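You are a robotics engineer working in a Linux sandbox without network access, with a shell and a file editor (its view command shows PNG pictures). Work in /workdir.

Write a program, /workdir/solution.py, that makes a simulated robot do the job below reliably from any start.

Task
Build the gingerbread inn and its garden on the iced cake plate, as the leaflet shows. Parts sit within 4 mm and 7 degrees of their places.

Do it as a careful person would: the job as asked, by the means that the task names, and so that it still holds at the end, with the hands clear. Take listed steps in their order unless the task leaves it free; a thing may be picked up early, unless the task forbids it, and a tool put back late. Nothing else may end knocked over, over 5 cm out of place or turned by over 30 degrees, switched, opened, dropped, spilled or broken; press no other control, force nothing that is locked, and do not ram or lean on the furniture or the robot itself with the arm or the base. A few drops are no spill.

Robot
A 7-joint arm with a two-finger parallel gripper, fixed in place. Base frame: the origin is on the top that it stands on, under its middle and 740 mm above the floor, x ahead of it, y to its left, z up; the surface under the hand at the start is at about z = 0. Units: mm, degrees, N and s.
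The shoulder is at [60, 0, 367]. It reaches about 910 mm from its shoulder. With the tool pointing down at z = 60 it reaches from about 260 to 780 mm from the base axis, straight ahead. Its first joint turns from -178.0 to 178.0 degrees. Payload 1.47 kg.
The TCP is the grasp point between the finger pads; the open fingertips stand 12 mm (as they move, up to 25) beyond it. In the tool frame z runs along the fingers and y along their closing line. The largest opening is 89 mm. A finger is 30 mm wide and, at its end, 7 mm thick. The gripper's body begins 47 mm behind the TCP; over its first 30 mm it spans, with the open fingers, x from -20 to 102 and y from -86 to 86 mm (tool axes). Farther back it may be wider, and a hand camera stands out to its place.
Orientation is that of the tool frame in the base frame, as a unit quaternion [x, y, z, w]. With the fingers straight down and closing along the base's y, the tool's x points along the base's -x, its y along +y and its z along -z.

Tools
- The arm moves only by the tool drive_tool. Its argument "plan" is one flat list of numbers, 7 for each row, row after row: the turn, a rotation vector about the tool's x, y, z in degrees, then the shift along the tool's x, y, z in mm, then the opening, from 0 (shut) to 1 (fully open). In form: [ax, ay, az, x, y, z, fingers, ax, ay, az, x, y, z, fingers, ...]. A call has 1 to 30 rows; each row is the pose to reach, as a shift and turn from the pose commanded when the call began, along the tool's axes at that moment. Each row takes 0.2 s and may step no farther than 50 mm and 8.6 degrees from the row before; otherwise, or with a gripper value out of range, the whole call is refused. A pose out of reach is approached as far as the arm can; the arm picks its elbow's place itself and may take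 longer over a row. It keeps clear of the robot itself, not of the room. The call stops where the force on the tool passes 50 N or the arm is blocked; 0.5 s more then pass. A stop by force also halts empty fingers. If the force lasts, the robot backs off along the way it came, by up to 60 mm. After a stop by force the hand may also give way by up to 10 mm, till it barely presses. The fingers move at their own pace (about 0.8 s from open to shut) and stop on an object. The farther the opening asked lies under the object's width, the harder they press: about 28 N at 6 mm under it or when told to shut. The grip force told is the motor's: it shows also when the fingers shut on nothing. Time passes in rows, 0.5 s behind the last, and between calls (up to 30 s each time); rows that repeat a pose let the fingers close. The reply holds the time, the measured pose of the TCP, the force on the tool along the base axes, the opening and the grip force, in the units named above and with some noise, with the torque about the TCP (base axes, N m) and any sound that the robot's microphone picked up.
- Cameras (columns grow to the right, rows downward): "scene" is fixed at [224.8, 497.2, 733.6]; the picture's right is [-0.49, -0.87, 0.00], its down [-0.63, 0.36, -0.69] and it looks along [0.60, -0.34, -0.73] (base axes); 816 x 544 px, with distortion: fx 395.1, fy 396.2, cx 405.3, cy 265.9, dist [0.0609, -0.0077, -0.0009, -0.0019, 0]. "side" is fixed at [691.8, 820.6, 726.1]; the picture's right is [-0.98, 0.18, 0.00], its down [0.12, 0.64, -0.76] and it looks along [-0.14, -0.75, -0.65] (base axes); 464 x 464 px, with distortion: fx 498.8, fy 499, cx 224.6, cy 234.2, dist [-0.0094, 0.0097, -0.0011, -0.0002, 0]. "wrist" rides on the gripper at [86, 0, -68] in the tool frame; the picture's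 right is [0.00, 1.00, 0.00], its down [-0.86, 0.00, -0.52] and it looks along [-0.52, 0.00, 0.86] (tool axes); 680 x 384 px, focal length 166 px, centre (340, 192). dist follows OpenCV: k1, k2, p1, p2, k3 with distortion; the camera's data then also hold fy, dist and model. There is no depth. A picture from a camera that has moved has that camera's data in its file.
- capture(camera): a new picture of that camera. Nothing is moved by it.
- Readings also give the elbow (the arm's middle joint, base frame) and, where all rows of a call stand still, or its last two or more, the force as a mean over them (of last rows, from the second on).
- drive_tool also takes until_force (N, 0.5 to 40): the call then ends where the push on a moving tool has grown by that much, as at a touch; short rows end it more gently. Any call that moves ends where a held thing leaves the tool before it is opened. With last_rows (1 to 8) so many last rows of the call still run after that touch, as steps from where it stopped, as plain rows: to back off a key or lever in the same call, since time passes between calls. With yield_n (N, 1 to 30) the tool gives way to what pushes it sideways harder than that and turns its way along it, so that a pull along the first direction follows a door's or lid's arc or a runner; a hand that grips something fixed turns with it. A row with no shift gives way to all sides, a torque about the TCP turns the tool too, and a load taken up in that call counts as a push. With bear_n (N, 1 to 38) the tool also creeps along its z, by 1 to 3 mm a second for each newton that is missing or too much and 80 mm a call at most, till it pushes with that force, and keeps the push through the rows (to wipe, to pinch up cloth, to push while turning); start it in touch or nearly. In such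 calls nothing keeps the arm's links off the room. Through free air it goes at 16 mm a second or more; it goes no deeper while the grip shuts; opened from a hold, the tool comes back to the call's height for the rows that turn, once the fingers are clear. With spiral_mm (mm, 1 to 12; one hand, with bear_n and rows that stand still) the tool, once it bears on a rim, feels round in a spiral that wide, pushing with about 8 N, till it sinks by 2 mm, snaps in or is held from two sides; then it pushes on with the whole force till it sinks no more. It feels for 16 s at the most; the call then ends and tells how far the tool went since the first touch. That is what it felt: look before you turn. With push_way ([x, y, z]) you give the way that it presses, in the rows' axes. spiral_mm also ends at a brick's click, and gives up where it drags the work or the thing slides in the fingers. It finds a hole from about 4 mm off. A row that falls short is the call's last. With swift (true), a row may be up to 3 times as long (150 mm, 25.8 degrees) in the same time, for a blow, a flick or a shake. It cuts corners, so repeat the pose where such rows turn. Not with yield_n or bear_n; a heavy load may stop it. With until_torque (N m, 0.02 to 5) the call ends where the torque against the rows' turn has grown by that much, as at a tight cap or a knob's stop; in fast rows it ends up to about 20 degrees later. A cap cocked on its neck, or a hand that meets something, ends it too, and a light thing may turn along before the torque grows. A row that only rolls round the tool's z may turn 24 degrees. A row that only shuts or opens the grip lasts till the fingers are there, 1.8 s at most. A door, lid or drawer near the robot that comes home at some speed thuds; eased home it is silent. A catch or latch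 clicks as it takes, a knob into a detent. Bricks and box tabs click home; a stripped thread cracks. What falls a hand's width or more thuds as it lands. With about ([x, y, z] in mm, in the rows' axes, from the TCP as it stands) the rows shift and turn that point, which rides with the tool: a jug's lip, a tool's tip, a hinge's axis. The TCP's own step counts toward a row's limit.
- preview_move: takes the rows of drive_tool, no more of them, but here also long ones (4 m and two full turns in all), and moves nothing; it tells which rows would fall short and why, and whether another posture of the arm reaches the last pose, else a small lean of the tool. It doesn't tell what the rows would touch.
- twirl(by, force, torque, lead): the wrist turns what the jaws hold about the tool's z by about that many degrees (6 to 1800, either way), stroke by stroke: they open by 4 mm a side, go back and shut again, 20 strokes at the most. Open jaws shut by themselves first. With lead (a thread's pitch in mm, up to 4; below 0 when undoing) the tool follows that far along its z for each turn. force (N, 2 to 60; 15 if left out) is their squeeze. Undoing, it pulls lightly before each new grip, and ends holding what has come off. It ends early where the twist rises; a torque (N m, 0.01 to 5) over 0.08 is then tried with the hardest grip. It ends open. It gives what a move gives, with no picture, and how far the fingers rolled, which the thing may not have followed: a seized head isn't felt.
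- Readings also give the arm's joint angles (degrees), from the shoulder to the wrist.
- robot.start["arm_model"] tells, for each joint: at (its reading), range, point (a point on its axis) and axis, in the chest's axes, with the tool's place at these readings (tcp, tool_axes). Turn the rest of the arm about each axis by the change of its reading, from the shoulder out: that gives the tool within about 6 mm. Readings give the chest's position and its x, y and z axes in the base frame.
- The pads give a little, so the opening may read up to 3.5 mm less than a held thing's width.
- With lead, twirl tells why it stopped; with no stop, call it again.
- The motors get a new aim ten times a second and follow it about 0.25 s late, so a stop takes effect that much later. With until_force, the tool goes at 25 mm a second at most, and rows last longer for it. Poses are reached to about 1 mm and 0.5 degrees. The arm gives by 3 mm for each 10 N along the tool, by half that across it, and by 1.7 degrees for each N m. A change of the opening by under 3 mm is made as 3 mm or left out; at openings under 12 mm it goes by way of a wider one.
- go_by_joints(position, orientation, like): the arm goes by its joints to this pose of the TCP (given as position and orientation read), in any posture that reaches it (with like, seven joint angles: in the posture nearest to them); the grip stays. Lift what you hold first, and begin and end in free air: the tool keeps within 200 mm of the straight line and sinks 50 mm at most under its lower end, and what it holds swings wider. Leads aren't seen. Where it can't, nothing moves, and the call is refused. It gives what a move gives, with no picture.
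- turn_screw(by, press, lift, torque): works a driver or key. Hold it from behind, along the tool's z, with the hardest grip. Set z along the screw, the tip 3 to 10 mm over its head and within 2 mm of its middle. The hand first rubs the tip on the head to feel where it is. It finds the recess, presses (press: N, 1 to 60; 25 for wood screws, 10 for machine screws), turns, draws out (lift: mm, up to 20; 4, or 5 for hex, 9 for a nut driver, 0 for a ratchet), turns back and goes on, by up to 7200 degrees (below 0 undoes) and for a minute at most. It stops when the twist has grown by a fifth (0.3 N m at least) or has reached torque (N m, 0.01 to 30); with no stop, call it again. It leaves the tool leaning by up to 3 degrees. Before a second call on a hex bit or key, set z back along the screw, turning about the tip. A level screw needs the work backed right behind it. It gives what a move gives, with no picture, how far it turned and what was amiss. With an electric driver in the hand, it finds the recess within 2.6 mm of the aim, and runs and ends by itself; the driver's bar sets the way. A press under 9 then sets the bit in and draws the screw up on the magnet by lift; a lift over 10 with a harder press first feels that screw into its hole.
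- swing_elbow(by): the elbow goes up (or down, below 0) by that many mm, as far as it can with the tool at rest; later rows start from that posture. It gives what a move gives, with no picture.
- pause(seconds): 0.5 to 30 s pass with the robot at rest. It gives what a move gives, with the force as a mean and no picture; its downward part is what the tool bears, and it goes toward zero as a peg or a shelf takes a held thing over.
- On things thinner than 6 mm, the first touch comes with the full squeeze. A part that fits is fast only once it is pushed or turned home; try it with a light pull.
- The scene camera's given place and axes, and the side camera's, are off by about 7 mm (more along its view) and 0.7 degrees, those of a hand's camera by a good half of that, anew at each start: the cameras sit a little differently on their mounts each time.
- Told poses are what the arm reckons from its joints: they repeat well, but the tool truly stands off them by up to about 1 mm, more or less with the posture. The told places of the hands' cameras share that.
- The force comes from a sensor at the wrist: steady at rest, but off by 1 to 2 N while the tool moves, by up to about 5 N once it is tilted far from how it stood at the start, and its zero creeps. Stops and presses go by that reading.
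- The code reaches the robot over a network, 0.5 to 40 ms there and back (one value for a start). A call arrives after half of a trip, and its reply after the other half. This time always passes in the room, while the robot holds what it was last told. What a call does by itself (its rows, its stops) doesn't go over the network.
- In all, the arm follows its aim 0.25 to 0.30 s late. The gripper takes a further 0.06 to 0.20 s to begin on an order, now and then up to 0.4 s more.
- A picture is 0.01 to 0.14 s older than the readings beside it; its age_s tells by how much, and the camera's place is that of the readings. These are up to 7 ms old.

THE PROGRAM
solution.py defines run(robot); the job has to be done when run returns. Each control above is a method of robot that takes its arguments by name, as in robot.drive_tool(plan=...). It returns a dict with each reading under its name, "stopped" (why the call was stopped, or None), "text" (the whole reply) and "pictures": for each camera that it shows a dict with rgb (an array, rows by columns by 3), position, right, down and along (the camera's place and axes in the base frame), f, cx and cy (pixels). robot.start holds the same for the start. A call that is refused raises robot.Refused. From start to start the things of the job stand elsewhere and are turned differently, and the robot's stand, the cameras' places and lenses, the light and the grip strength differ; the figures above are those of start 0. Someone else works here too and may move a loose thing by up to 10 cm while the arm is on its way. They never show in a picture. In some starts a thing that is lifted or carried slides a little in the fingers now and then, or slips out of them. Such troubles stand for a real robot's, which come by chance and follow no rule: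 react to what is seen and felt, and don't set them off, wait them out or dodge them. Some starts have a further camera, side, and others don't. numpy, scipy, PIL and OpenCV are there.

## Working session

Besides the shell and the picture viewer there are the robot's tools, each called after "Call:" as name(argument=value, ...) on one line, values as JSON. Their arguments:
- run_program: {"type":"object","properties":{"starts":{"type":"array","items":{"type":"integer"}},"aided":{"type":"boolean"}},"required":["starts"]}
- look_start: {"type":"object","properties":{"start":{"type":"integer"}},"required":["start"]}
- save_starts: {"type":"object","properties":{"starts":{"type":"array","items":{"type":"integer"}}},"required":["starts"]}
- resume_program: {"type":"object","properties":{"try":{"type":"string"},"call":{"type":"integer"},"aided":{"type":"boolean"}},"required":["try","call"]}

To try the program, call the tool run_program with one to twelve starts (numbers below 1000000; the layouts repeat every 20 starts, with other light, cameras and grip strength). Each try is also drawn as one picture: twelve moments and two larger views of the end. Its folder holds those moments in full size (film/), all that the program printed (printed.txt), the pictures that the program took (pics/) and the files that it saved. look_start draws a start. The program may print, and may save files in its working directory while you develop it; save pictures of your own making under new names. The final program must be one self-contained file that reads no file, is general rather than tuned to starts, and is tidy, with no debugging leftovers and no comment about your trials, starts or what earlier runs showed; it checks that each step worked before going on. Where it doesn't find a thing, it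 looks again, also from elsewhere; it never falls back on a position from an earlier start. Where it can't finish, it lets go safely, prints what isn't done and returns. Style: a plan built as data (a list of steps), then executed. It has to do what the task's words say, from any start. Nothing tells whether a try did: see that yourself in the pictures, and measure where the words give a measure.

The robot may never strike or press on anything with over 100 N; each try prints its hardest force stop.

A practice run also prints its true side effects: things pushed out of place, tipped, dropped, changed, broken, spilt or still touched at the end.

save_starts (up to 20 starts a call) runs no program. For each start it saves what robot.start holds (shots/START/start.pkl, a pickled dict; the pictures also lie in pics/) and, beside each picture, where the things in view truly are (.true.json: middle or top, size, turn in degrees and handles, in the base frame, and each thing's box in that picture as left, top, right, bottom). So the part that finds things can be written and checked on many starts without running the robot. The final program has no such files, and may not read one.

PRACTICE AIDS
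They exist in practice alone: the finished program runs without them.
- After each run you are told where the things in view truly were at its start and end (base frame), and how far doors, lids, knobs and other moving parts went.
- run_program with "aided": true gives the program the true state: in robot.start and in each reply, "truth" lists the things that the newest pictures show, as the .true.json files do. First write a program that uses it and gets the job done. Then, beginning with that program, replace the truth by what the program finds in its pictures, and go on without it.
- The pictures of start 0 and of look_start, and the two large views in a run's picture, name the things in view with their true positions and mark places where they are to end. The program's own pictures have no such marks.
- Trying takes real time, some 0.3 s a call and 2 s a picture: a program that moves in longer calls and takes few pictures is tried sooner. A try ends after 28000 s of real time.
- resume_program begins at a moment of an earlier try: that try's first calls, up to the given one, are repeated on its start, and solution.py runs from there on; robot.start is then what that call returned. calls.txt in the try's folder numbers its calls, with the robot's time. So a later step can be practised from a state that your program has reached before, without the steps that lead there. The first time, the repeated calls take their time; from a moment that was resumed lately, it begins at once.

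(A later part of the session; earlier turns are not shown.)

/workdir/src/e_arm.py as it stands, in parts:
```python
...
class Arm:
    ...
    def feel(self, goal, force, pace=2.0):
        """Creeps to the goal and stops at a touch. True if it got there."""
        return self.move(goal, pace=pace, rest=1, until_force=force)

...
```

Call:
run_program(starts=[39,30,32,38,37,24], aided=true)

```text
start 39: the program ran to its end; ended at 720 s after 376 calls; force stops 0; side effects: none; picture: runs/017_start39/film.png
truly, at the start (base frame, mm): iced cake plate middle [585.0, 12.0, 29.0], turned 131.0 degrees; gingerbread side wall middle [856.0, -123.0, 44.0], turned 131.0 degrees; gingerbread gable middle [699.0, -259.0, 77.0], turned 131.0 degrees; gingerbread roof middle [778.0, -191.0, 62.0], turned 131.0 degrees; split fir biscuit middle [406.0, 155.0, 52.0], turned 131.0 degrees; pointed fir biscuit middle [367.0, 121.0, 60.0], turned 131.0 degrees; gingerbread fence middle [439.0, 197.0, 32.0], turned 131.0 degrees; gingerbread side wall middle [895.0, -88.0, 44.0], turned 131.0 degrees; gingerbread gable middle [739.0, -225.0, 77.0], turned 131.0 degrees; gingerbread roof middle [817.0, -157.0, 62.0], turned 131.0 degrees; split fir biscuit middle [340.0, 230.0, 52.0], turned 131.0 degrees; pointed fir biscuit middle [301.0, 196.0, 60.0], turned 131.0 degrees; gingerbread fence middle [478.0, 231.0, 32.0], turned 131.0 degrees; gingerbread sign middle [383.0, 281.0, 45.0], turned 131.0 degrees; short peppermint stick middle [657.0, 188.0, 44.0], turned 131.0 degrees; short peppermint stick middle [621.0, 230.0, 44.0], turned 131.0 degrees
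truly, at the end (base frame, mm): iced cake plate middle [585.0, 12.0, 29.0], turned 131.0 degrees; gingerbread side wall middle [595.0, -52.0, 60.0], turned -139.0 degrees; gingerbread gable middle [593.0, 18.0, 93.0], turned 131.0 degrees; gingerbread roof middle [532.0, 19.0, 126.0], turned -139.0 degrees; split fir biscuit middle [632.0, -109.0, 68.0], turned -139.0 degrees; pointed fir biscuit middle [632.0, -109.0, 76.0], turned 131.0 degrees; gingerbread fence middle [595.0, 147.0, 48.0], turned 131.0 degrees; gingerbread side wall middle [523.0, 30.0, 60.0], turned 41.0 degrees; gingerbread gable middle [525.0, -41.0, 93.0], turned 131.0 degrees; gingerbread roof middle [585.0, -43.0, 126.0], turned -139.0 degrees; split fir biscuit middle [471.0, 74.0, 68.0], turned -139.0 degrees; pointed fir biscuit middle [470.0, 74.0, 76.0], turned -48.0 degrees; gingerbread fence middle [720.0, 4.0, 48.0], turned 131.0 degrees; gingerbread sign middle [531.0, 135.0, 61.0], turned -49.0 degrees; short peppermint stick middle [675.0, 55.0, 60.0], turned 176.0 degrees; short peppermint stick middle [638.0, 96.0, 60.0], turned -153.0 degrees

start 30: the program ran to its end; ended at 719 s after 371 calls; force stops 0; side effects: none; picture: runs/017_start30/film.png
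truly, at the start (base frame, mm): iced cake plate middle [552.0, -10.0, 29.0], turned 138.0 degrees; gingerbread side wall middle [836.0, -114.0, 44.0], turned 138.0 degrees; gingerbread gable middle [696.0, -267.0, 77.0], turned 138.0 degrees; gingerbread roof middle [766.0, -190.0, 62.0], turned 138.0 degrees; split fir biscuit middle [358.0, 111.0, 52.0], turned 138.0 degrees; pointed fir biscuit middle [323.0, 73.0, 60.0], turned 138.0 degrees; gingerbread fence middle [386.0, 156.0, 32.0], turned 138.0 degrees; gingerbread side wall middle [871.0, -75.0, 44.0], turned 138.0 degrees; gingerbread gable middle [731.0, -229.0, 77.0], turned 138.0 degrees; gingerbread roof middle [801.0, -152.0, 62.0], turned 138.0 degrees; split fir biscuit middle [284.0, 178.0, 52.0], turned 138.0 degrees; pointed fir biscuit middle [249.0, 140.0, 60.0], turned 138.0 degrees; gingerbread fence middle [421.0, 195.0, 32.0], turned 138.0 degrees; gingerbread sign middle [321.0, 234.0, 45.0], turned 138.0 degrees; short peppermint stick middle [603.0, 173.0, 44.0], turned 138.0 degrees; short peppermint stick middle [563.0, 210.0, 44.0], turned 138.0 degrees
truly, at the end (base frame, mm): iced cake plate middle [552.0, -10.0, 29.0], turned 138.0 degrees; gingerbread side wall middle [570.0, -73.0, 60.0], turned -132.0 degrees; gingerbread gable middle [559.0, -2.0, 93.0], turned 138.0 degrees; gingerbread roof middle [498.0, -9.0, 126.0], turned -132.0 degrees; split fir biscuit middle [612.0, -125.0, 68.0], turned -132.0 degrees; pointed fir biscuit middle [613.0, -125.0, 76.0], turned 138.0 degrees; gingerbread fence middle [547.0, 124.0, 48.0], turned 138.0 degrees; gingerbread side wall middle [488.0, 1.0, 60.0], turned 48.0 degrees; gingerbread gable middle [499.0, -70.0, 93.0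], turned 138.0 degrees; gingerbread roof middle [558.0, -64.0, 126.0], turned -132.0 degrees; split fir biscuit middle [431.0, 39.0, 68.0], turned -132.0 degrees; pointed fir biscuit middle [430.0, 39.0, 76.0], turned 138.0 degrees; gingerbread fence middle [687.0, -3.0, 48.0], turned -42.0 degrees; gingerbread sign middle [485.0, 106.0, 61.0], turned -42.0 degrees; short peppermint stick middle [637.0, 42.0, 60.0], turned -177.0 degrees; short peppermint stick middle [595.0, 80.0, 60.0], turned -147.0 degrees

start 32: the program ran to its end; ended at 440 s after 262 calls; force stops 0; side effects: none; picture: runs/017_start32/film.png
truly, at the start (base frame, mm): iced cake plate middle [559.0, 9.0, 29.0], turned 140.0 degrees; gingerbread side wall middle [847.0, -81.0, 44.0], turned 140.0 degrees; gingerbread gable middle [714.0, -241.0, 77.0], turned 140.0 degrees; gingerbread roof middle [781.0, -161.0, 62.0], turned 140.0 degrees; split fir biscuit middle [359.0, 122.0, 52.0], turned 140.0 degrees; pointed fir biscuit middle [326.0, 82.0, 60.0], turned 140.0 degrees; gingerbread fence middle [385.0, 168.0, 32.0], turned 140.0 degrees; gingerbread side wall middle [881.0, -41.0, 44.0], turned 140.0 degrees; gingerbread gable middle [748.0, -201.0, 77.0], turned 140.0 degrees; gingerbread roof middle [814.0, -121.0, 62.0], turned 140.0 degrees; split fir biscuit middle [282.0, 185.0, 52.0], turned 140.0 degrees; pointed fir biscuit middle [249.0, 145.0, 60.0], turned 140.0 degrees; gingerbread fence middle [418.0, 208.0, 32.0], turned 140.0 degrees; gingerbread sign middle [317.0, 243.0, 45.0], turned 140.0 degrees; short peppermint stick middle [602.0, 194.0, 44.0], turned 140.0 degrees; short peppermint stick middle [560.0, 229.0, 44.0], turned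 140.0 degrees
truly, at the end (base frame, mm): iced cake plate middle [559.0, 9.0, 29.0], turned 140.0 degrees; gingerbread side wall middle [847.0, -82.0, 44.0], turned 140.0 degrees; gingerbread gable middle [714.0, -241.0, 77.0], turned 140.0 degrees; gingerbread roof middle [781.0, -161.0, 62.0], turned 140.0 degrees; split fir biscuit middle [359.0, 122.0, 52.0], turned 140.0 degrees; pointed fir biscuit middle [326.0, 82.0, 60.0], turned 140.0 degrees; gingerbread fence middle [385.0, 168.0, 32.0], turned 140.0 degrees; gingerbread side wall middle [882.0, -42.0, 44.0], turned 140.0 degrees; gingerbread gable middle [748.0, -201.0, 77.0], turned 140.0 degrees; gingerbread roof middle [814.0, -121.0, 62.0], turned 140.0 degrees; split fir biscuit middle [282.0, 185.0, 52.0], turned 140.0 degrees; pointed fir biscuit middle [249.0, 145.0, 60.0], turned 140.0 degrees; gingerbread fence middle [418.0, 208.0, 32.0], turned 140.0 degrees; gingerbread sign middle [317.0, 243.0, 45.0], turned 140.0 degrees; short peppermint stick middle [602.0, 194.0, 44.0], turned 140.0 degrees; short peppermint stick middle [560.0, 229.0, 44.0], turned 140.0 degrees
Step 2, wall: the part didn't go home.
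Step 2, wall: the part didn't go back into its holder.
Step 2, wall: the part didn't go back into its holder.
Step 2, wall: the part didn't go back into its holder.
Step 2, wall: the part didn't go back into its holder.
Not done: wall (step 2), wall (step 2), gable (step 3), gable (step 3), roof (step 4), roof (step 4), ridge (step 5), split fir (step 6), split fir (step 6), pointed fir (step 7), pointed fir (step 7), gumdrop (step 8), gumdrop (step 8), gumdrop (step 8), gumdrop (step 8), sign (step 9), fence (step 10), fence (step 10), stick (step 11), stick (step 11)

start 38: the program ran to its end; ended at 857 s after 451 calls; force stops 0; side effects: none; picture: runs/017_start38/film.png
truly, at the start (base frame, mm): iced cake plate middle [412.0, -360.0, 29.0], turned 1.0 degrees; gingerbread side wall middle [135.0, -482.0, 44.0], turned 1.0 degrees; gingerbread gable middle [130.0, -274.0, 77.0], turned 1.0 degrees; gingerbread roof middle [133.0, -378.0, 62.0], turned 1.0 degrees; split fir biscuit middle [636.0, -313.0, 52.0], turned 1.0 degrees; pointed fir biscuit middle [635.0, -261.0, 60.0], turned 1.0 degrees; gingerbread fence middle [648.0, -365.0, 32.0], turned 1.0 degrees; gingerbread side wall middle [137.0, -534.0, 44.0], turned 1.0 degrees; gingerbread gable middle [131.0, -326.0, 77.0], turned 1.0 degrees; gingerbread roof middle [134.0, -430.0, 62.0], turned 1.0 degrees; split fir biscuit middle [736.0, -310.0, 52.0], turned 1.0 degrees; pointed fir biscuit middle [735.0, -258.0, 60.0], turned 1.0 degrees; gingerbread fence middle [649.0, -417.0, 32.0], turned 1.0 degrees; gingerbread sign middle [748.0, -376.0, 45.0], turned 1.0 degrees; short peppermint stick middle [502.0, -528.0, 44.0], turned 1.0 degrees; short peppermint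 stick middle [557.0, -526.0, 44.0], turned 1.0 degrees
truly, at the end (base frame, mm): iced cake plate middle [412.0, -360.0, 29.0], turned 1.0 degrees; gingerbread side wall middle [356.0, -326.0, 60.0], turned -89.0 degrees; gingerbread gable middle [412.0, -370.0, 93.0], turned 1.0 degrees; gingerbread roof middle [370.0, -327.0, 126.0], turned -89.0 degrees; split fir biscuit middle [290.0, -318.0, 68.0], turned -89.0 degrees; pointed fir biscuit middle [533.0, -311.0, 76.0], turned 2.0 degrees; gingerbread fence middle [509.0, -453.0, 48.0], turned 2.0 degrees; gingerbread side wall middle [466.0, -323.0, 60.0], turned -89.0 degrees; gingerbread gable middle [410.0, -280.0, 93.0], turned 2.0 degrees; gingerbread roof middle [451.0, -324.0, 126.0], turned -89.0 degrees; split fir biscuit middle [533.0, -311.0, 68.0], turned -88.0 degrees; pointed fir biscuit middle [290.0, -318.0, 76.0], turned 1.0 degrees; gingerbread fence middle [320.0, -459.0, 48.0], turned 2.0 degrees; gingerbread sign middle [541.0, -397.0, 61.0], turned 1.0 degrees; short peppermint stick middle [387.0, -457.0, 60.0], turned 32.0 degrees; short peppermint stick middle [442.0, -455.0, 60.0], turned -43.0 degrees
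Step 3, gable: the part didn't go home.
Step 5, ridge: the fingers met something.
Step 8, gumdrop: a part isn't where it was.
Step 9, sign: the part didn't go home.

start 37: the program ran to its end; ended at 693 s after 367 calls; force stops 0; side effects: none; picture: runs/017_start37/film.png
truly, at the start (base frame, mm): iced cake plate middle [388.0, 348.0, 29.0], turned 87.0 degrees; gingerbread side wall middle [487.0, 62.0, 44.0], turned 87.0 degrees; gingerbread gable middle [280.0, 74.0, 77.0], turned 87.0 degrees; gingerbread roof middle [383.0, 68.0, 62.0], turned 87.0 degrees; split fir biscuit middle [360.0, 575.0, 52.0], turned 87.0 degrees; pointed fir biscuit middle [308.0, 578.0, 60.0], turned 87.0 degrees; gingerbread fence middle [412.0, 582.0, 32.0], turned 87.0 degrees; gingerbread side wall middle [539.0, 59.0, 44.0], turned 87.0 degrees; gingerbread gable middle [332.0, 71.0, 77.0], turned 87.0 degrees; gingerbread roof middle [435.0, 65.0, 62.0], turned 87.0 degrees; split fir biscuit middle [365.0, 675.0, 52.0], turned 87.0 degrees; pointed fir biscuit middle [313.0, 678.0, 60.0], turned 87.0 degrees; gingerbread fence middle [464.0, 579.0, 32.0], turned 87.0 degrees; gingerbread sign middle [432.0, 681.0, 45.0], turned 87.0 degrees; short peppermint stick middle [563.0, 424.0, 44.0], turned 87.0 degrees; short peppermint stick middle [566.0, 479.0, 44.0], turned 87.0 degrees
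truly, at the end (base frame, mm): iced cake plate middle [388.0, 348.0, 29.0], turned 87.0 degrees; gingerbread side wall middle [350.0, 295.0, 60.0], turned -3.0 degrees; gingerbread gable middle [398.0, 347.0, 93.0], turned 87.0 degrees; gingerbread roof middle [352.0, 309.0, 126.0], turned 177.0 degrees; split fir biscuit middle [337.0, 229.0, 68.0], turned -3.0 degrees; pointed fir biscuit middle [350.0, 472.0, 76.0], turned 87.0 degrees; gingerbread fence middle [489.0, 438.0, 48.0], turned 87.0 degrees; gingerbread side wall middle [356.0, 405.0, 60.0], turned -3.0 degrees; gingerbread gable middle [308.0, 353.0, 93.0], turned 87.0 degrees; gingerbread roof middle [355.0, 391.0, 126.0], turned -3.0 degrees; split fir biscuit middle [350.0, 472.0, 68.0], turned -3.0 degrees; pointed fir biscuit middle [338.0, 229.0, 76.0], turned 87.0 degrees; gingerbread fence middle [479.0, 249.0, 48.0], turned 87.0 degrees; gingerbread sign middle [435.0, 473.0, 61.0], turned 87.0 degrees; short peppermint stick middle [482.0, 315.0, 60.0], turned 87.0 degrees; short peppermint stick middle [485.0, 371.0, 60.0], turned 132.0 degrees

start 24: the program ran to its end; ended at 664 s after 357 calls; force stops 0; side effects: none; picture: runs/017_start24/film.png
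truly, at the start (base frame, mm): iced cake plate middle [423.0, -309.0, 29.0], turned -7.0 degrees; gingerbread side wall middle [132.0, -390.0, 44.0], turned -7.0 degrees; gingerbread gable middle [156.0, -184.0, 77.0], turned -7.0 degrees; gingerbread roof middle [144.0, -287.0, 62.0], turned -7.0 degrees; split fir biscuit middle [652.0, -295.0, 52.0], turned -7.0 degrees; pointed fir biscuit middle [658.0, -243.0, 60.0], turned -7.0 degrees; gingerbread fence middle [655.0, -348.0, 32.0], turned -7.0 degrees; gingerbread side wall middle [126.0, -442.0, 44.0], turned -7.0 degrees; gingerbread gable middle [150.0, -236.0, 77.0], turned -7.0 degrees; gingerbread roof middle [138.0, -339.0, 62.0], turned -7.0 degrees; split fir biscuit middle [751.0, -307.0, 52.0], turned -7.0 degrees; pointed fir biscuit middle [757.0, -255.0, 60.0], turned -7.0 degrees; gingerbread fence middle [649.0, -399.0, 32.0], turned -7.0 degrees; gingerbread sign middle [753.0, -374.0, 45.0], turned -7.0 degrees; short peppermint stick middle [488.0, -488.0, 44.0], turned -7.0 degrees; short peppermint stick middle [542.0, -495.0, 44.0], turned -7.0 degrees
truly, at the end (base frame, mm): iced cake plate middle [423.0, -309.0, 29.0], turned -7.0 degrees; gingerbread side wall middle [373.0, -268.0, 60.0], turned -97.0 degrees; gingerbread gable middle [422.0, -320.0, 93.0], turned -7.0 degrees; gingerbread roof middle [387.0, -271.0, 126.0], turned 83.0 degrees; split fir biscuit middle [307.0, -251.0, 68.0], turned -97.0 degrees; pointed fir biscuit middle [550.0, -278.0, 76.0], turned -7.0 degrees; gingerbread fence middle [506.0, -416.0, 48.0], turned -7.0 degrees; gingerbread side wall middle [482.0, -281.0, 60.0], turned -97.0 degrees; gingerbread gable middle [433.0, -230.0, 93.0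], turned -7.0 degrees; gingerbread roof middle [468.0, -280.0, 126.0], turned 83.0 degrees; split fir biscuit middle [550.0, -279.0, 68.0], turned -97.0 degrees; pointed fir biscuit middle [306.0, -251.0, 76.0], turned -7.0 degrees; gingerbread fence middle [318.0, -394.0, 48.0], turned -7.0 degrees; gingerbread sign middle [546.0, -364.0, 61.0], turned -7.0 degrees; short peppermint stick middle [385.0, -401.0, 60.0], turned -7.0 degrees; short peppermint stick middle [440.0, -407.0, 60.0], turned 23.0 degrees
```

```bash
cd /workdir && grep -v "fit[0-9]" runs/017_start32/log.txt | sed -n '9,62p' | sed 's/J \[[^]]*\]//; s/until_force/uf/' | cut -c1-175; ls runs/017_start32/film | head -20
```

```text
[ 11   29.7]     drive n16  at [  0.3 -30.6 149.8] F [-0.3  0.3 -0.6] w 88.7 g 0.0   
[ 13   33.8]     drive n17  at [ -0.3 -29.5 150.3] F [-0.3 -0.3 -0.4] w 88.7 g 0.0   
[ 14   33.8]       truth-model: gable#5 [3.6 0.7 0.5] tilt 0/0 yaw -1 ; split fir#6 [ 3.3 -2.6  0. ] tilt 0/0 yaw -1 ; pointed fir#8 [ 3.5 -2.7  0. ] tilt 0/0 yaw -1 ; fence#1
[ 14   33.8] pick wall#0 c28 tool[  0.  -42.    0.  -16.3   0.   56.4]
[ 15   45.6]     drive n30  at [-193.9 -129.8  133.9] F [-0.2  0.2 -0.6] w 49.9 g 0.0   
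[ 16   49.2]     drive n15  at [-264.1 -165.8  127.4] F [ 0.1  0.6 -0.6] w 49.9 g 0.0   
[ 18   50.6]     drive n4  at [-263.9 -165.4  108.3] F [ 0.1  0.7 -0.3] w 22.0 g 0.0   
[ 19   53.4]     drive n11 {'uf': 5} at [-264.8 -165.3   69.9] F [ 0.3  0.8 -0.3] w 22.0 g 0.1   
[ 19   53.4] SHARES 110/111 wal*:0.94 wal:0.92 roo:0.92 roo:0.98 gab:0.99
[ 20   55.1]     drive n3  at [-264.7 -165.3   69.7] F [ 0.4  0.7 -0.3] w 7.8 g 22.3   
[ 21   57.1]     drive n7  at [-264.4 -165.   108.3] F [ 0.3  0.5 -1.3] w 7.8 g 22.1   
[ 21   57.1] put wall@[55.  35.5] c28 tool[  0.  -42.    0.  -16.3   0.   56.4]
[ 22   62.9]     drive n26  at [ 54.8  20.  119. ] F [-0.4  1.  -0.9] w 7.8 g 21.6   
[ 23   62.9]       truth-model: wall#0 [-0.   0.2 -5. ] tilt 0/0 yaw 1
[ 24   64.8]     drive n6 {'uf': 4} at [55.  19.6 98.6] F [-0.4  0.8 -0.9] w 7.8 g 21.5   
[ 25   64.8]       truth-model: wall#0 [ 0.2  0.3 -4.8] tilt 0/0 yaw 1
[ 26   66.1]     drive n3  at [55.  19.7 97.1] F [-0.4  1.  -0.7] w 7.8 g 21.4   
[ 27   67.9]     drive n7 {'uf': 4.0} at [55.1 19.7 91.1] F [-0.2  1.2  0.3] w 7.8 g 21.4  stopped in row 6: the force on the tool changed by as much as was aske 
[ 27   67.9] SEAT wall 0 5.4 [0.1 0.1]
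[ 28   70.0]     drive n8 {'bear_n': 3, 'push_way': [0.6675465197312048, -0.0014617558867669044, 0.7445666573682194]} at [54.7 19.6 91. ] F [-0.2  1.3  2.4] w 7.8 g 21.7   
[ 29   72.6]     drive n10 {'bear_n': 3, 'push_way': [0.6694667574948212, 0.0018178948777315962, 0.7428397915214184], 'yield_n': 1} at [54.7 19.5 91. ] F [-0.2  1.2  2.4] w 7.
[ 30   74.0]     drive n4  at [56.1 19.1 91.9] F [-0.5  0.4  0. ] w 7.8 g 20.9   
[ 31   75.0]     drive n5 {'uf': 4.0} at [56.1 19.1 91.6] F [-0.1  1.2  0.6] w 7.8 g 21.0  stopped in row 3: the force on the tool changed by as much as was aske 
[ 31   75.0] SEAT wall 1 5.9 [ 1.1 -0.4]
[ 32   76.4]     drive n4  at [54.3 20.8 93.7] F [ 0.4  1.1 -1.1] w 7.8 g 21.2   
[ 33   77.7]     drive n6 {'uf': 4.0} at [54.5 20.6 91.3] F [ 0.2  1.1 -0.9] w 7.8 g 21.3  stopped in row 4: the force on the tool changed by as much as was aske 
[ 33   77.7] SEAT wall 2 5.6 [-0.5  1. ]
[ 34   79.1]     drive n4  at [54.6 18.6 94.4] F [-0.5  1.5 -1.2] w 7.8 g 20.7   
[ 35   80.5]     drive n6 {'uf': 4.0} at [54.9 18.6 91.2] F [ 0.1  0.8 -0.1] w 7.8 g 20.9  stopped in row 4: the force on the tool changed by as much as was aske 
[ 35   80.5] SEAT wall 3 5.5 [-0.1 -0.9]
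[ 36   81.8]     drive n4  at [55.7 20.1 93.5] F [-0.5  1.  -1. ] w 7.8 g 20.8   
[ 37   83.2]     drive n5 {'uf': 4.0} at [55.6 20.  90.6] F [-0.3  1.3 -0.1] w 7.8 g 21.1  stopped in row 4: the force on the tool changed by as much as was aske 
[ 37   83.2] SEAT wall 4 4.9 [0.6 0.5]
[ 37   83.2] !! TROUBLE in put the part didn't go home
[ 37   83.2] set_back
[ 38   84.9]     drive n6  at [ 55.2  19.9 120.3] F [-0.4  0.7 -1.3] w 7.8 g 21.8   
[ 39   91.0]     drive n27  at [-265.1 -165.   111.8] F [ 0.1  0.7 -0.8] w 7.8 g 20.7   
[ 40   95.1]     drive n23 {'uf': 4.0} at [-265.  -165.4   83.7] F [0.7 0.3 0.3] w 7.8 g 21.2  stopped in row 18: the force on the tool changed by as much as was ask 
[ 40   95.1] SEAT wall 0 14.4 [-0.3  0.2]
[ 41   97.3]     drive n8 {'bear_n': 3, 'push_way': [0.6704997407921154, 0.003166539564730859, 0.7419030062109812]} at [-265.5 -166.1   83.9] F [0.6 0.6 2.3] w 7.8 g 21.2   
[ 42   99.8]     drive n10 {'bear_n': 3, 'push_way': [0.6704997407921153, 0.003166539564730897, 0.7419030062109813], 'yield_n': 1} at [-265.2 -165.2   84. ] F [-0.   0.5  2.3]
[ 43  101.2]     drive n4  at [-262.7 -165.7   85. ] F [-0.1  0.2 -0.9] w 7.8 g 21.0   
[ 44  102.5]     drive n10 {'uf': 4.0} at [-263.2 -165.9   83.8] F [-0.3  0.4  0.1] w 7.8 g 20.6  stopped in row 4: the force on the tool changed by as much as was aske 
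[ 44  102.5] SEAT wall 1 14.5 [ 1.5 -0.3]
[ 45  103.9]     drive n4  at [-265.6 -164.8   86.1] F [ 0.5 -0.4 -1.1] w 7.8 g 21.3   
[ 46  105.2]     drive n10 {'uf': 4.0} at [-266.5 -164.4   84.2] F [0.5 0.2 0.2] w 7.8 g 21.3  stopped in row 4: the force on the tool changed by as much as was aske 
[ 46  105.2] SEAT wall 2 14.9 [-1.7  1.2]
[ 47  106.5]     drive n4  at [-264.2 -167.2   86.7] F [ 0.   0.9 -1. ] w 7.8 g 21.3   
[ 48  108.0]     drive n10 {'uf': 4.0} at [-264.  -167.2   84.1] F [0.2 0.4 0.3] w 7.8 g 20.9  stopped in row 5: the force on the tool changed by as much as was aske 
[ 48  108.0] SEAT wall 3 14.8 [ 0.8 -1.6]
[ 49  109.4]     drive n4  at [-262.9 -164.9   86.7] F [ 0.2 -0.7 -0.6] w 7.8 g 21.7   
[ 50  110.9]     drive n10 {'uf': 4.0} at [-263.9 -164.5   84.1] F [-0.4 -0.8  0.2] w 7.8 g 21.3  stopped in row 5: the force on the tool changed by as much as was aske 
[ 50  110.9] SEAT wall 4 14.8 [0.8 1.1]
[ 51  112.2]     drive n4  at [-265.8 -165.2   86.2] F [ 0.3 -0.2 -1.2] w 7.8 g 21.3   
00_0s.png
01_30s.png
02_57s.png
03_82s.png
04_108s.png
05_137s.png
06_161s.png
07_201s.png
08_250s.png
09_310s.png
10_363s.png
11_440s.png
```

```bash
cd /workdir && grep  "SEAT" runs/017_start32/log.txt | sed -n '10,110p' | cut -c24-50 | pr -6 -t -w 170; grep "drive n4" runs/017_start32/log.txt | sed -n '20,30p' | cut -c1-90; tail -12 runs/017_start32/log.txt | cut -c1-150; python3 st.py 017 1 | cut -c1-900 | grep -v "^start32"; grep -h "truth-model" runs/017_start38/log.txt | grep "gable\|sign" | cut -c1-120 | head -30
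```

```text
4 14.8 [0.8 1.1]	    20 14.7 [-0.7  1.8]		11 14.9 [ 1.8 -1.7]	    2 15.0 [-1.5  1.2]		18 15.0 [-4.1  0.7]	    9 15.1 [3.	0.3]
5 14.8 [-1.8  0. ]	    21 14.7 [-2.6 -1.6]		12 14.9 [0.  0.8]	    3 15.3 [ 0.1 -1.6]		19 15.2 [ 2.7 -1.9]	    10 15.1 [-3.2  0.9]
6 14.6 [ 1.6 -1. ]	    22 14.5 [ 3.7 -0.2]		13 14.5 [-2.6 -1. ]	    4 15.5 [1.3 1.2]		20 15.3 [0.4 1.6]	    11 15.1 [ 2.5 -1.6]
7 14.4 [0.1 1.6]	    23 14.9 [-3.   1.6]		14 14.6 [ 3.5 -0.8]	    5 15.1 [-2.5 -0.1]		21 15.0 [-2.9 -1.5]	    12 15.1 [0.2 1.3]
8 14.4 [-0.6 -1.6]	    24 14.8 [ 0.9 -2.2]		15 14.9 [-1.6  1.6]	    6 15.0 [ 1.9 -1.3]		22 14.8 [ 3.5 -0.5]	    13 14.9 [-2.3 -0.8]
9 14.4 [2.3 0.5]	    0 14.6 [-0.5 -0.9]		16 14.9 [-0.5 -1.6]	    7 15.0 [-0.6  1.3]		23 15.3 [-2.8  1.5]	    14 15.1 [ 0.6 -1.6]
10 14.8 [-3.3  0.9]	    1 14.7 [ 1.3 -0.1]		17 14.8 [2.2 0.8]	    8 14.8 [-1.3 -1.4]		24 15.3 [ 0.5 -1.8]	    15 15.2 [-4.7  0.9]
11 14.7 [ 2.5 -2.4]	    2 14.7 [-2.	  0.7]		18 14.8 [-4.   0.9]	    9 15.0 [3.2 0.8]		0 15.1 [-0.2 -1. ]	    16 15.3 [-3.6 -2.3]
12 14.6 [0.1 1.8]	    3 15.1 [ 0.4 -1.4]		19 15.2 [ 3.4 -2.1]	    10 14.9 [-3.1  1.6]		1 15.2 [ 1.2 -0.4]	    17 15.0 [ 0.9 -1.2]
13 14.4 [-2.3 -1.1]	    4 14.5 [1.3 1.1]		20 14.8 [-0.6  2.1]	    11 14.9 [ 1.6 -2.4]		2 15.0 [-1.6  1.3]	    18 15.2 [-6.9 -1.3]
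14 14.5 [ 2.5 -0.1]	    5 14.8 [-2.5 -0.1]		21 15.0 [-2.9 -1.9]	    12 14.9 [0.9 1.5]		3 15.3 [ 0.3 -1.6]	    19 15.1 [-0.3 -2.2]
15 14.8 [-1.5  2.1]	    6 14.9 [ 1.9 -1.5]		22 14.9 [4.5 0.4]	    13 15.0 [-3.  -1.4]		4 15.3 [0.9 1.4]	    20 14.9 [-2.6 -0.8]
16 14.5 [-0.5 -2.2]	    7 15.3 [-0.1  1.7]		23 15.0 [-3.3  1.6]	    14 15.1 [ 2.8 -1. ]		5 15.1 [-2.6 -0. ]	    21 15.5 [-5.5 -2.3]
17 14.7 [2.1 0.9]	    8 14.9 [-1.2 -1.4]		24 14.9 [-0.  -2.3]	    15 15.2 [-0.6  1.5]		6 15.1 [ 2.4 -1.3]	    22 15.2 [ 1.5 -1.5]
18 14.7 [-3.5  0.7]	    9 14.7 [2.6 0.7]		0 14.9 [-0.3 -0.8]	    16 15.3 [-1.3 -1.7]		7 15.0 [-0.2  1.4]	    23 15.1 [-5.9 -0.1]
19 15.0 [ 3.5 -1.7]	    10 14.7 [-2.5  1.2]		1 14.8 [1.4 0. ]	    17 15.0 [3.2 1.2]		8 15.1 [-1.4 -1.1]	    24 15.8 [-2.7 -2.4]
[ 69  138.8]     drive n4  at [-261.9 -165.6   86. ] F [ 0.1  0.1 -1.3] w 7.8 g 20.8 J [  
[ 71  141.6]     drive n4  at [-265.7 -164.5   86.7] F [ 0.6 -1.7 -0.3] w 7.8 g 21.3 J [  
[ 73  144.3]     drive n4  at [-265.2 -167.3   86.7] F [-0.1  1.1 -1.1] w 7.8 g 21.5 J [  
[ 75  147.0]     drive n4  at [-262.  -164.4   86.7] F [-0.4 -0.7 -0.9] w 7.8 g 21.7 J [  
[ 77  149.9]     drive n4  at [-266.7 -164.9   86.2] F [ 0.5 -1.2 -0.8] w 7.8 g 21.4 J [  
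[ 79  153.0]     drive n4  at [-261.6 -167.3   86.2] F [-0.3  2.4 -1. ] w 7.8 g 21.2 J [  
[ 81  155.5]     drive n4  at [-264.6 -164.3   87.4] F [ 0.1 -1.7 -1.1] w 7.8 g 21.5 J [  
[ 83  158.4]     drive n4  at [-266.9 -166.3   86.6] F [ 0.   0.8 -1.2] w 7.8 g 20.9 J [  
[ 85  161.2]     drive n4  at [-260.7 -165.4   85.9] F [-0.   0.4 -1.6] w 7.8 g 20.9 J [  
[ 87  164.0]     drive n4  at [-266.9 -164.3   86.4] F [ 0.7 -1.6 -1. ] w 7.8 g 21.2 J [  
[ 89  166.9]     drive n4  at [-264.1 -167.2   85.8] F [-0.6  2.4 -1.6] w 7.8 g 21.6 J [  
[249  408.0] !! TROUBLE in set_back the part didn't go back into its holder
[250  409.6]     drive n5  at [-263.7 -168.3  111.6] F [ 0.1  0.5 -1.2] w 7.8 g 21.1 J [   4   73   -5   50  -45   33 -102]  
[251  412.6]     drive n12  at [-264.1 -166.9  111.5] F [ 0.1  0.6 -1.1] w 7.8 g 21.5 J [   4   73   -5   50  -45   34 -102]  
[252  416.5]     drive n23 {'until_force': 3} at [-264.8 -166.6   84.4] F [0.4 0.7 0. ] w 7.8 g 21.2 J [   4   78   -5   46  -45   34 -102] stopped in
[253  418.1]     drive n3  at [-264.8 -166.6   84.4] F [ 0.3  0.5 -0.6] w 14.9 g 0.2 J [   4   78   -5   46  -45   34 -102]  
[254  420.4]     drive n9  at [-264.5 -167.1  139.4] F [ 0.3  0.5 -0.9] w 14.9 g 0.0 J [   4   69   -4   52  -44   35 -104]  
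[254  420.4] inspect
[255  425.1]     drive n16  at [ -0.1 -69.5 199.8] F [-0.1  0.3 -1. ] w 88.3 g 0.1 J [ -8  24  16 108  -9  49 -91]  
[257  430.2]     drive n22  at [ -0.1 -70.1 199.8] F [-0.2  0.1 -1. ] w 88.3 g 0.0 J [  6  23   0 108   0  48   3]  
[259  435.3]     drive n22  at [ -0.1 -70.3 200. ] F [-0.2 -0.1 -0.9] w 88.3 g 0.0 J [ 21  24 -16 108   8  49  97]  
[261  440.4]     drive n22  at [  0.4 -60.  299.9] F [-0.1  0.  -1.1] w 88.3 g 0.1 J [  8  14  -3 103   1  62   0]  
[262  440.4] END plate [ -0.   -0.2 140.4 559.   10.    0.1]
start24 purple gumdrop 1.6 2.2 2.2 0.9
start30 
start37 purple gumdrop 1.5 1.5 2.2 1.9 2.8 1.7 1.0
start38 gable 5.5 5.4 5.5 5.6 5.5 ; purple gumdrop 2.4 2.0 2.8 1.2 ; red gumdrop 4.0 1.0 ; sign 4.2 4.0 4.0 4.2 4.2
start39 red gumdrop 2.5 2.4 3.1 2.5 2.2 2.8 0.4
wall 10 share [0.85 0.88 0.88] hits [0.79 0.82 0.82] mm [1.  1.  1.7] deg [0.8 0.8 0.9]
gable 10 share [0.88 0.88 0.89] hits [0.92 0.94 0.97] mm [0.7 0.8 0.9] deg [0.4 0.5 0.6]
roof 10 share [0.66 0.69 0.71] hits [0.62 0.64 0.68] mm [1.2 1.3 1.4] deg [0.8 0.9 0.9]
ridge 5 share [2.83 2.92 2.99] hits [0.95 0.96 0.99] mm [1.2 1.6 1.6] deg [0.4 0.4 0.4]
fir 20 share [0.73 0.74 0.77] hits [0.72 0.72 0.78] mm [1.3 1.4 1.6] deg [0.9 0.9 1. ]
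gumdrop 20 share [0.71 0.73 0.75] hits [0.75 0.79 0.79] mm [1.2 1.3 1.6] deg [0.4 0.6 0.7]
sign 5 share [0.83 0.86 0.87] hits [0.77 0.83 0.94] mm [0.7 1.  1.1] deg [0.8 0.9 1. ]
fence 10 share [0.8  0.84 0.88] hits [0.57 0.6  0.62] mm [0.8 0.9 1.2] deg [0.9 1.  1.6]
stick 11 share [0.21 0.96 1.39] hits [0.73 0.74 0.88] mm [0.7 0.8 0.9] deg [0.5 0.5 0.6]
wallF 10 share [0.91 0.95 0.96] hits [0.85 0.89 0.94] mm [1.1 1.2 1.3] deg [0.5 0.8 0.9]
roofF 10 share [0.72 0.74 0.74] hits [0.7  0.73 0.77] mm [1.8 2.  2.9] deg [0.4 0.5 0.5]
gableF 10 share [0.61 0.91 0.91] hits [0.57 0.75 0.84] mm [1.  1.3 1.5] deg [0.5 0.6 1.6]
firF 20 share [0.55 0.56 0.56] hits [0.79 0.81 0.82] mm [1.4 1.4 1.5] deg [1.4 1.4 1.7]
fenceF 10 share [0.68 0.7  0.74] hits [0.76 0.8  0.88] mm [1.3 1.8 2.2] deg [1.2 1.4 1.6]
signF 5 share [0.77 0.79 0.81] hits [0.82 0.87 0.89] mm [0.6 0.9 1.3] deg [1.1 1.2 1.3]
stickF 10 share [1.23 1.81 2.26] hits [0.83 0.83 0.92] mm [0.8 0.8 0.8] deg [0.5 0.5 0.6]
ridgeF 5 share [1.64 1.92 2.12] hits [0.87 0.89 0.9 ] mm [2.5 2.6 3.7] deg [0.9 1.1 1.2]
gumdropF 20 share [0.65 0.65 0.66] hits [0.84 0.88 0.9 ] mm [1.5 1.6 1.9] deg [0.6 0.7 0.7]
{'wal*': [0.86, 0.92, 0.92], 'wal': [0.84, 0.87, 0.89], 'roo': [0.75, 0.76, 0.77], 'yel': [0.68, 0.75, 0.75], 'gab': [0.85, 0.87, 0.89], 'gab*': [0.88, 0.89, 0.9], 'roo*': [0.86, 0.87, 0.88], 'spl': [0.66, 0.72, 0.78], 'fen': [0.41, 0.52, 0.66], 'sig': [0.77, 0.79, 0.8], 'rid*': [1.9, 2.38, 2.9], 'roo+': [0.77, 0.77, 0.79], 'spl*': [0.82, 0.84, 0.86], 'poi': [0.48, 0.59, 0.69], 'poi*': [0.89, 0.92, 0.92], 'spl+': [0.57, 0.68, 0.7], 'wal+': [0.38, 0.8, 0.81], 'gab+': [0.77, 0.86, 0.88], 'poi+': [0.54, 0.66, 0.7], 'ora*': [0.73, 0.8, 0.81], 'red': [0.72, 0.74, 0.76], 'pur': [0.7, 0.72, 0.73], 'ora+': [0.27, 0.58, 0.6], 'pur*': [0.75,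 0.77, 0.78], 'yel*': [0.72, 0.77, 0.77], 'red*': [0.78, 0.83, 0.83], 'pur+': [0.73, 0.74, 0.75], 'sig*': [0.85, 0.86, 0.88], 'fen*': [0.86, 0.88, 0.88], 'sig+': [0.66, 0.77, 0.79], 'sti': [0.71, 1.25, 1.41], 'fen+': [0.67, 0.73, 0.73], 'sti*': [0.84, 0.93, 1.6
{'wal*': [0.92, 0.95], 'gab*': [0.91, 0.97], 'roo*': [0.96, 0.98], 'rid*': [0.97, 0.98], 'spl*': [0.72, 0.82], 'poi*': [0.73, 0.78], 'ora*': [1.0, 1.0], 'pur*': [1.0, 1.0], 'yel*': [0.93, 0.93], 'red*': [0.69, 0.72], 'sig*': [0.66, 0.79], 'fen*': [0.74, 0.75], 'sti*': [0.93, 0.93]}
[ 51  107.2]       truth-model: gable#4 [ 0.7  0.  -0.1] tilt 0/0 yaw 0
[ 53  109.1]       truth-model: gable#4 [0.4 0.4 0.1] tilt 0/0 yaw 0
[ 67  136.9]       truth-model: gable#5 [ 0.8  0.5 -6.1] tilt 0/0 yaw 0
[ 69  138.8]       truth-model: gable#5 [ 0.4 -0.4 -5.9] tilt 0/0 yaw 0
[ 95  191.8]       truth-model: gable#5 [ 1. -0.  0.] tilt 0/0 yaw 0
[ 97  193.7]       truth-model: gable#5 [ 0.3  0.3 -0.5] tilt 0/0 yaw 0
[348  664.0]       truth-model: sign#12 [-0.3 -0.5 -4.7] tilt 1/0 yaw 0
[350  666.0]       truth-model: sign#12 [ 0.1 -0.2 -4.9] tilt 1/0 yaw 0
[375  711.9]       truth-model: sign#12 [ 0.2  0.3 -0.1] tilt 1/1 yaw -0
[377  713.9]       truth-model: sign#12 [ 0.3 -0.1  0. ] tilt 0/0 yaw -1
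```

```bash
cd /workdir && n=$(grep -n "pick ridge" runs/017_start38/log.txt | head -1 | cut -d: -f1); sed -n "$n,+62p" runs/017_start38/log.txt | grep -v "truth" | sed 's/J \[[^]]*\]//; s/until_force/uf/' | cut -c1-150; grep -h DETOUR runs/017*/log.txt | cut -c21-60 | pr -4 -t -w 150;  grep -h "reach\|itself" runs/017*/log.txt | cut -c1-260 | head
```

```text
[137  266.0] pick ridge#15 c34 tool[-64.5  -0.  168.  -46.4  -0.   14.2]
[138  273.2]     drive n30  at [ 186.1 -124.   132.6] F [-0.4  1.3 -1. ] w 49.9 g 0.0   
[139  275.1]     drive n7  at [ 238.1 -155.1   87.5] F [-0.1  1.7 -1.2] w 49.9 g 0.0   
[139  275.1] DETOUR 6 direct 8 best 4 0.3s
[140  275.1]   fit30 ridge#15 [-0.   0.  -0.  -0.2  1.   0. ] (96, 96) 0.0s
[141  276.5]     drive n4  at [ 238.3 -154.5   68.8] F [-0.3  1.7 -1.1] w 24.0 g 0.1   
[142  278.6]     drive n8 {'uf': 5} at [ 238.8 -155.3   49.5] F [-0.5  2.  -0.2] w 24.0 g 0.1  stopped in row 8: the force on the tool changed by as m
[142  278.6] SHARES 96/96 spl:0.88 spl:0.86 fen:0.80 fen:0.81 sig:0.89 rid*:2.38
[142  278.6] !! TROUBLE in pick the fingers met something
[142  278.6] doubt ridge#15
[142  278.6] search ridge#15
[143  280.4]     drive n6  at [ 237.7 -154.8   78.9] F [-0.2  1.5 -1.1] w 24.0 g 0.0   
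[144  284.6]     drive n18  at [198.4 -82.7 185.3] F [ 0.1 -0.1 -0.2] w 88.3 g 0.0   
[146  289.6]     drive n22  at [198.5 -83.3 184.6] F [ 0.2 -0.   0. ] w 88.3 g 0.2   
[148  294.7]     drive n22  at [199.1 -82.6 185.1] F [0.1 0.1 0.1] w 88.3 g 0.0   
[149  294.7] recognise ridge#15 
[149  294.7]   fit31 ridge#15 [ 0.   0.   0.   0.6  0.1 -0. ] (205, 208) 0.5s
[150  300.9]     drive n10  at [199.7 -84.   79.9] F [ 0.3 -0.1 -0.1] w 88.3 g 0.0   
[152  305.9]     drive n22  at [200.  -84.5  79.7] F [ 0.1 -0.1  0.1] w 88.3 g 0.1   
[154  311.0]     drive n22  at [199.8 -84.   79.8] F [ 0.3 -0.   0.1] w 88.3 g 0.1   
[155  311.0] recognise ridge#15 
[155  311.0]   fit32 ridge#15 [ 0.  -0.  -0.1  0.3  0.1 -0. ] (259, 273) 0.5s
[155  311.0] pick ridge#15 c38 tool[-64.5  -0.  168.  -16.4  -0.   14.2]
[156  318.7]     drive n16  at [ 268.2 -155.1   88.3] F [-0.1  1.4 -1.1] w 49.6 g 0.1   
[156  318.7] DETOUR 4 direct 4 best 3 0.2s
[157  318.7]   fit33 ridge#15 [ 0.   0.  -0.3 -0.2  0.1 -0. ] (102, 102) 0.1s
[158  320.1]     drive n4  at [ 268.7 -155.    68.9] F [-0.2  1.5 -1.2] w 23.7 g 0.1   
[159  322.3]     drive n8 {'uf': 5} at [ 268.6 -154.3   43.8] F [-0.1  1.4 -1.1] w 23.7 g 0.0   
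[159  322.3] SHARES 102/102 spl:0.91 spl:0.88 fen:0.77 fen:0.80 sig:0.87 rid*:3.28
[160  323.8]     drive n3  at [ 268.7 -154.3   43.9] F [ 0.   1.5 -0.8] w 9.3 g 9.1   
[161  325.6]     drive n6  at [ 268.  -155.3   78.6] F [-0.3  1.4 -1.3] w 9.3 g 9.0   
[161  325.6] put ridge@[ 0.  35.5] c38 tool[-64.5  -0.  168.  -16.4  -0.   14.2]
[162  331.7]     drive n27  at [  0.5  52.5 219.8] F [ 0.1  0.9 -0.3] w 9.3 g 8.9   
[163  331.7]   fit34 plate [ 0.   0.  -0.   0.1 -0.1 -0. ] (139, 139) 0.2s
[164  333.6]     drive n6 {'uf': 4} at [  0.4  52.4 198.8] F [ 0.1  0.9 -0.4] w 9.3 g 9.6   
[165  333.6]   fit35 plate [ 0.   0.  -0.  -0.1 -0.2 -0.1] (155, 163) 0.2s
[166  334.9]     drive n3  at [ -0.8  51.6 197.4] F [ 0.   0.9 -0.3] w 9.3 g 8.8   
[167  336.7]     drive n6 {'uf': 4.0} at [  0.6  51.2 189.1] F [0.1 1.1 0.1] w 9.3 g 9.7   
[167  336.7] SEAT ridge 0 0.1 [ 0.6 -0.3]
[168  338.0]     drive n3  at [ -0.2  51.9 189.1] F [-0.1  1.  -0.2] w 16.6 g 0.1   
[169  340.4]     drive n9  at [ -0.3  51.9 243.8] F [ 0.   0.9 -0.5] w 16.6 g 0.0   
[170  340.4]   fit36 plate [ 0.   0.   0.   0.2 -0.2 -0. ] (156, 158) | ridge#15 [-0.   0.4  0.2 -0.  -0.5  1.5] (82, 82) 0.2s
[170  340.4] SITS ridge 1 share 3.06 hits 82/82 off 1.6 0.4 
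[170  340.4] pick split fir#6 c0 tool[ 0.  -0.   0.  -0.   0.  73.1]
[171  345.8]     drive n22  at [224.5  40.9 139.8] F [ 0.1 -0.   0. ] w 49.6 g 0.0   
[172  345.8]   fit37 split fir#6 [ 0.  -0.  -0.5 -0.3 -0.3  0. ] (65, 66) 0.1s
[173  347.3]     drive n4  at [225.   41.4 121.6] F [ 0.1 -0.1 -0.2] w 21.8 g 0.0   
[174  349.8]     drive n10 {'uf': 5} at [224.9  41.1  87.6] F [ 0.1 -0.1  0.1] w 21.8 g 0.1   
[174  349.8] SHARES 65/66 roo+:0.87 spl*:0.94 spl:0.93 poi:0.82 poi:0.85 fen:0.76 fen:0.73 sig:0.86
[175  351.2]     drive n1  at [224.6  41.2  87.8] F [ 0.4 -0.1  0.4] w 8.0 g 1.7   
[176  352.1]     drive n1  at [224.6  41.2  87.7] F [ 0.2 -0.   0.1] w 14.1 g 0.0   
[177  353.1]     drive n1  at [224.6  41.2  87.6] F [ 0.3 -0.   0.1] w 8.0 g 0.1   
[178  354.0]     drive n1  at [224.5  41.2  87.6] F [ 0.3 -0.   0.2] w 14.1 g 0.0   
[179  354.9]     drive n1  at [224.5  41.2  87.5] F [ 0.3 -0.   0.1] w 8.0 g 0.0   
[180  355.9]     drive n1  at [224.5  41.2  87.5] F [ 0.3 -0.   0.1] w 14.1 g 0.0   
[181  356.8]     drive n1  at [224.5  41.1  87.5] F [ 0.3 -0.1  0.2] w 8.0 g 3.8   
[182  358.6]     drive n6  at [224.9  41.5 123.3] F [ 0.1 -0.2 -0.4] w 8.0 g 4.4   
[182  358.6] put split fir@[-122.    45.5] c0 tool[ 0.  -0.   0.  -0.   0.  73.1]
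[183  364.8]     drive n28  at [-122.5   44.5  137. ] F [ 0.1 -0.1 -0.1] w 8.0 g 3.9   
[184  364.8]   fit38 plate [ 0.  -0.1 -0.   0.2  0.4 -0. ] (175, 202) 0.1s
[185  366.7]     drive n6 {'uf': 4} at [-121.9   45.5  116.2] F [-0.1 -0.2 -0. ] w 8.0 g 4.7   
2 direct 4 best 1 0.2s		     2 direct 3 best 1 0.1s		  3 direct 4 best 2 0.1s	       2 direct 3 best 2 0.1s
4 direct 4 best 3 0.2s		     6 direct 44 best 4 0.4s		  4 direct 7 best 0 0.2s	       3 direct 5 best 1 0.2s
14 direct 19 best 19 0.8s	     2 direct 3 best 1 0.2s		  6 direct 19 best 0 0.6s	       13 direct 17 best 17 1.1s
5 direct 7 best 2 0.2s		     4 direct 4 best 3 0.2s		  2 direct 3 best 2 0.1s	       6 direct 6 best 5 0.4s
2 direct 5 best 1 0.1s		     3 direct 4 best 3 0.2s		  7 direct 6 best 6 0.4s	       3 direct 8 best 1 0.1s
11 direct 13 best 13 0.9s	     2 direct 3 best 1 0.1s		  6 direct 8 best 4 0.3s	       4 direct 4 best 2 0.3s
5 direct 5 best 5 0.3s		     10 direct 11 best 11 0.6s		  4 direct 4 best 3 0.2s	       4 direct 4 best 4 0.4s
8 direct 9 best 6 0.6s
```

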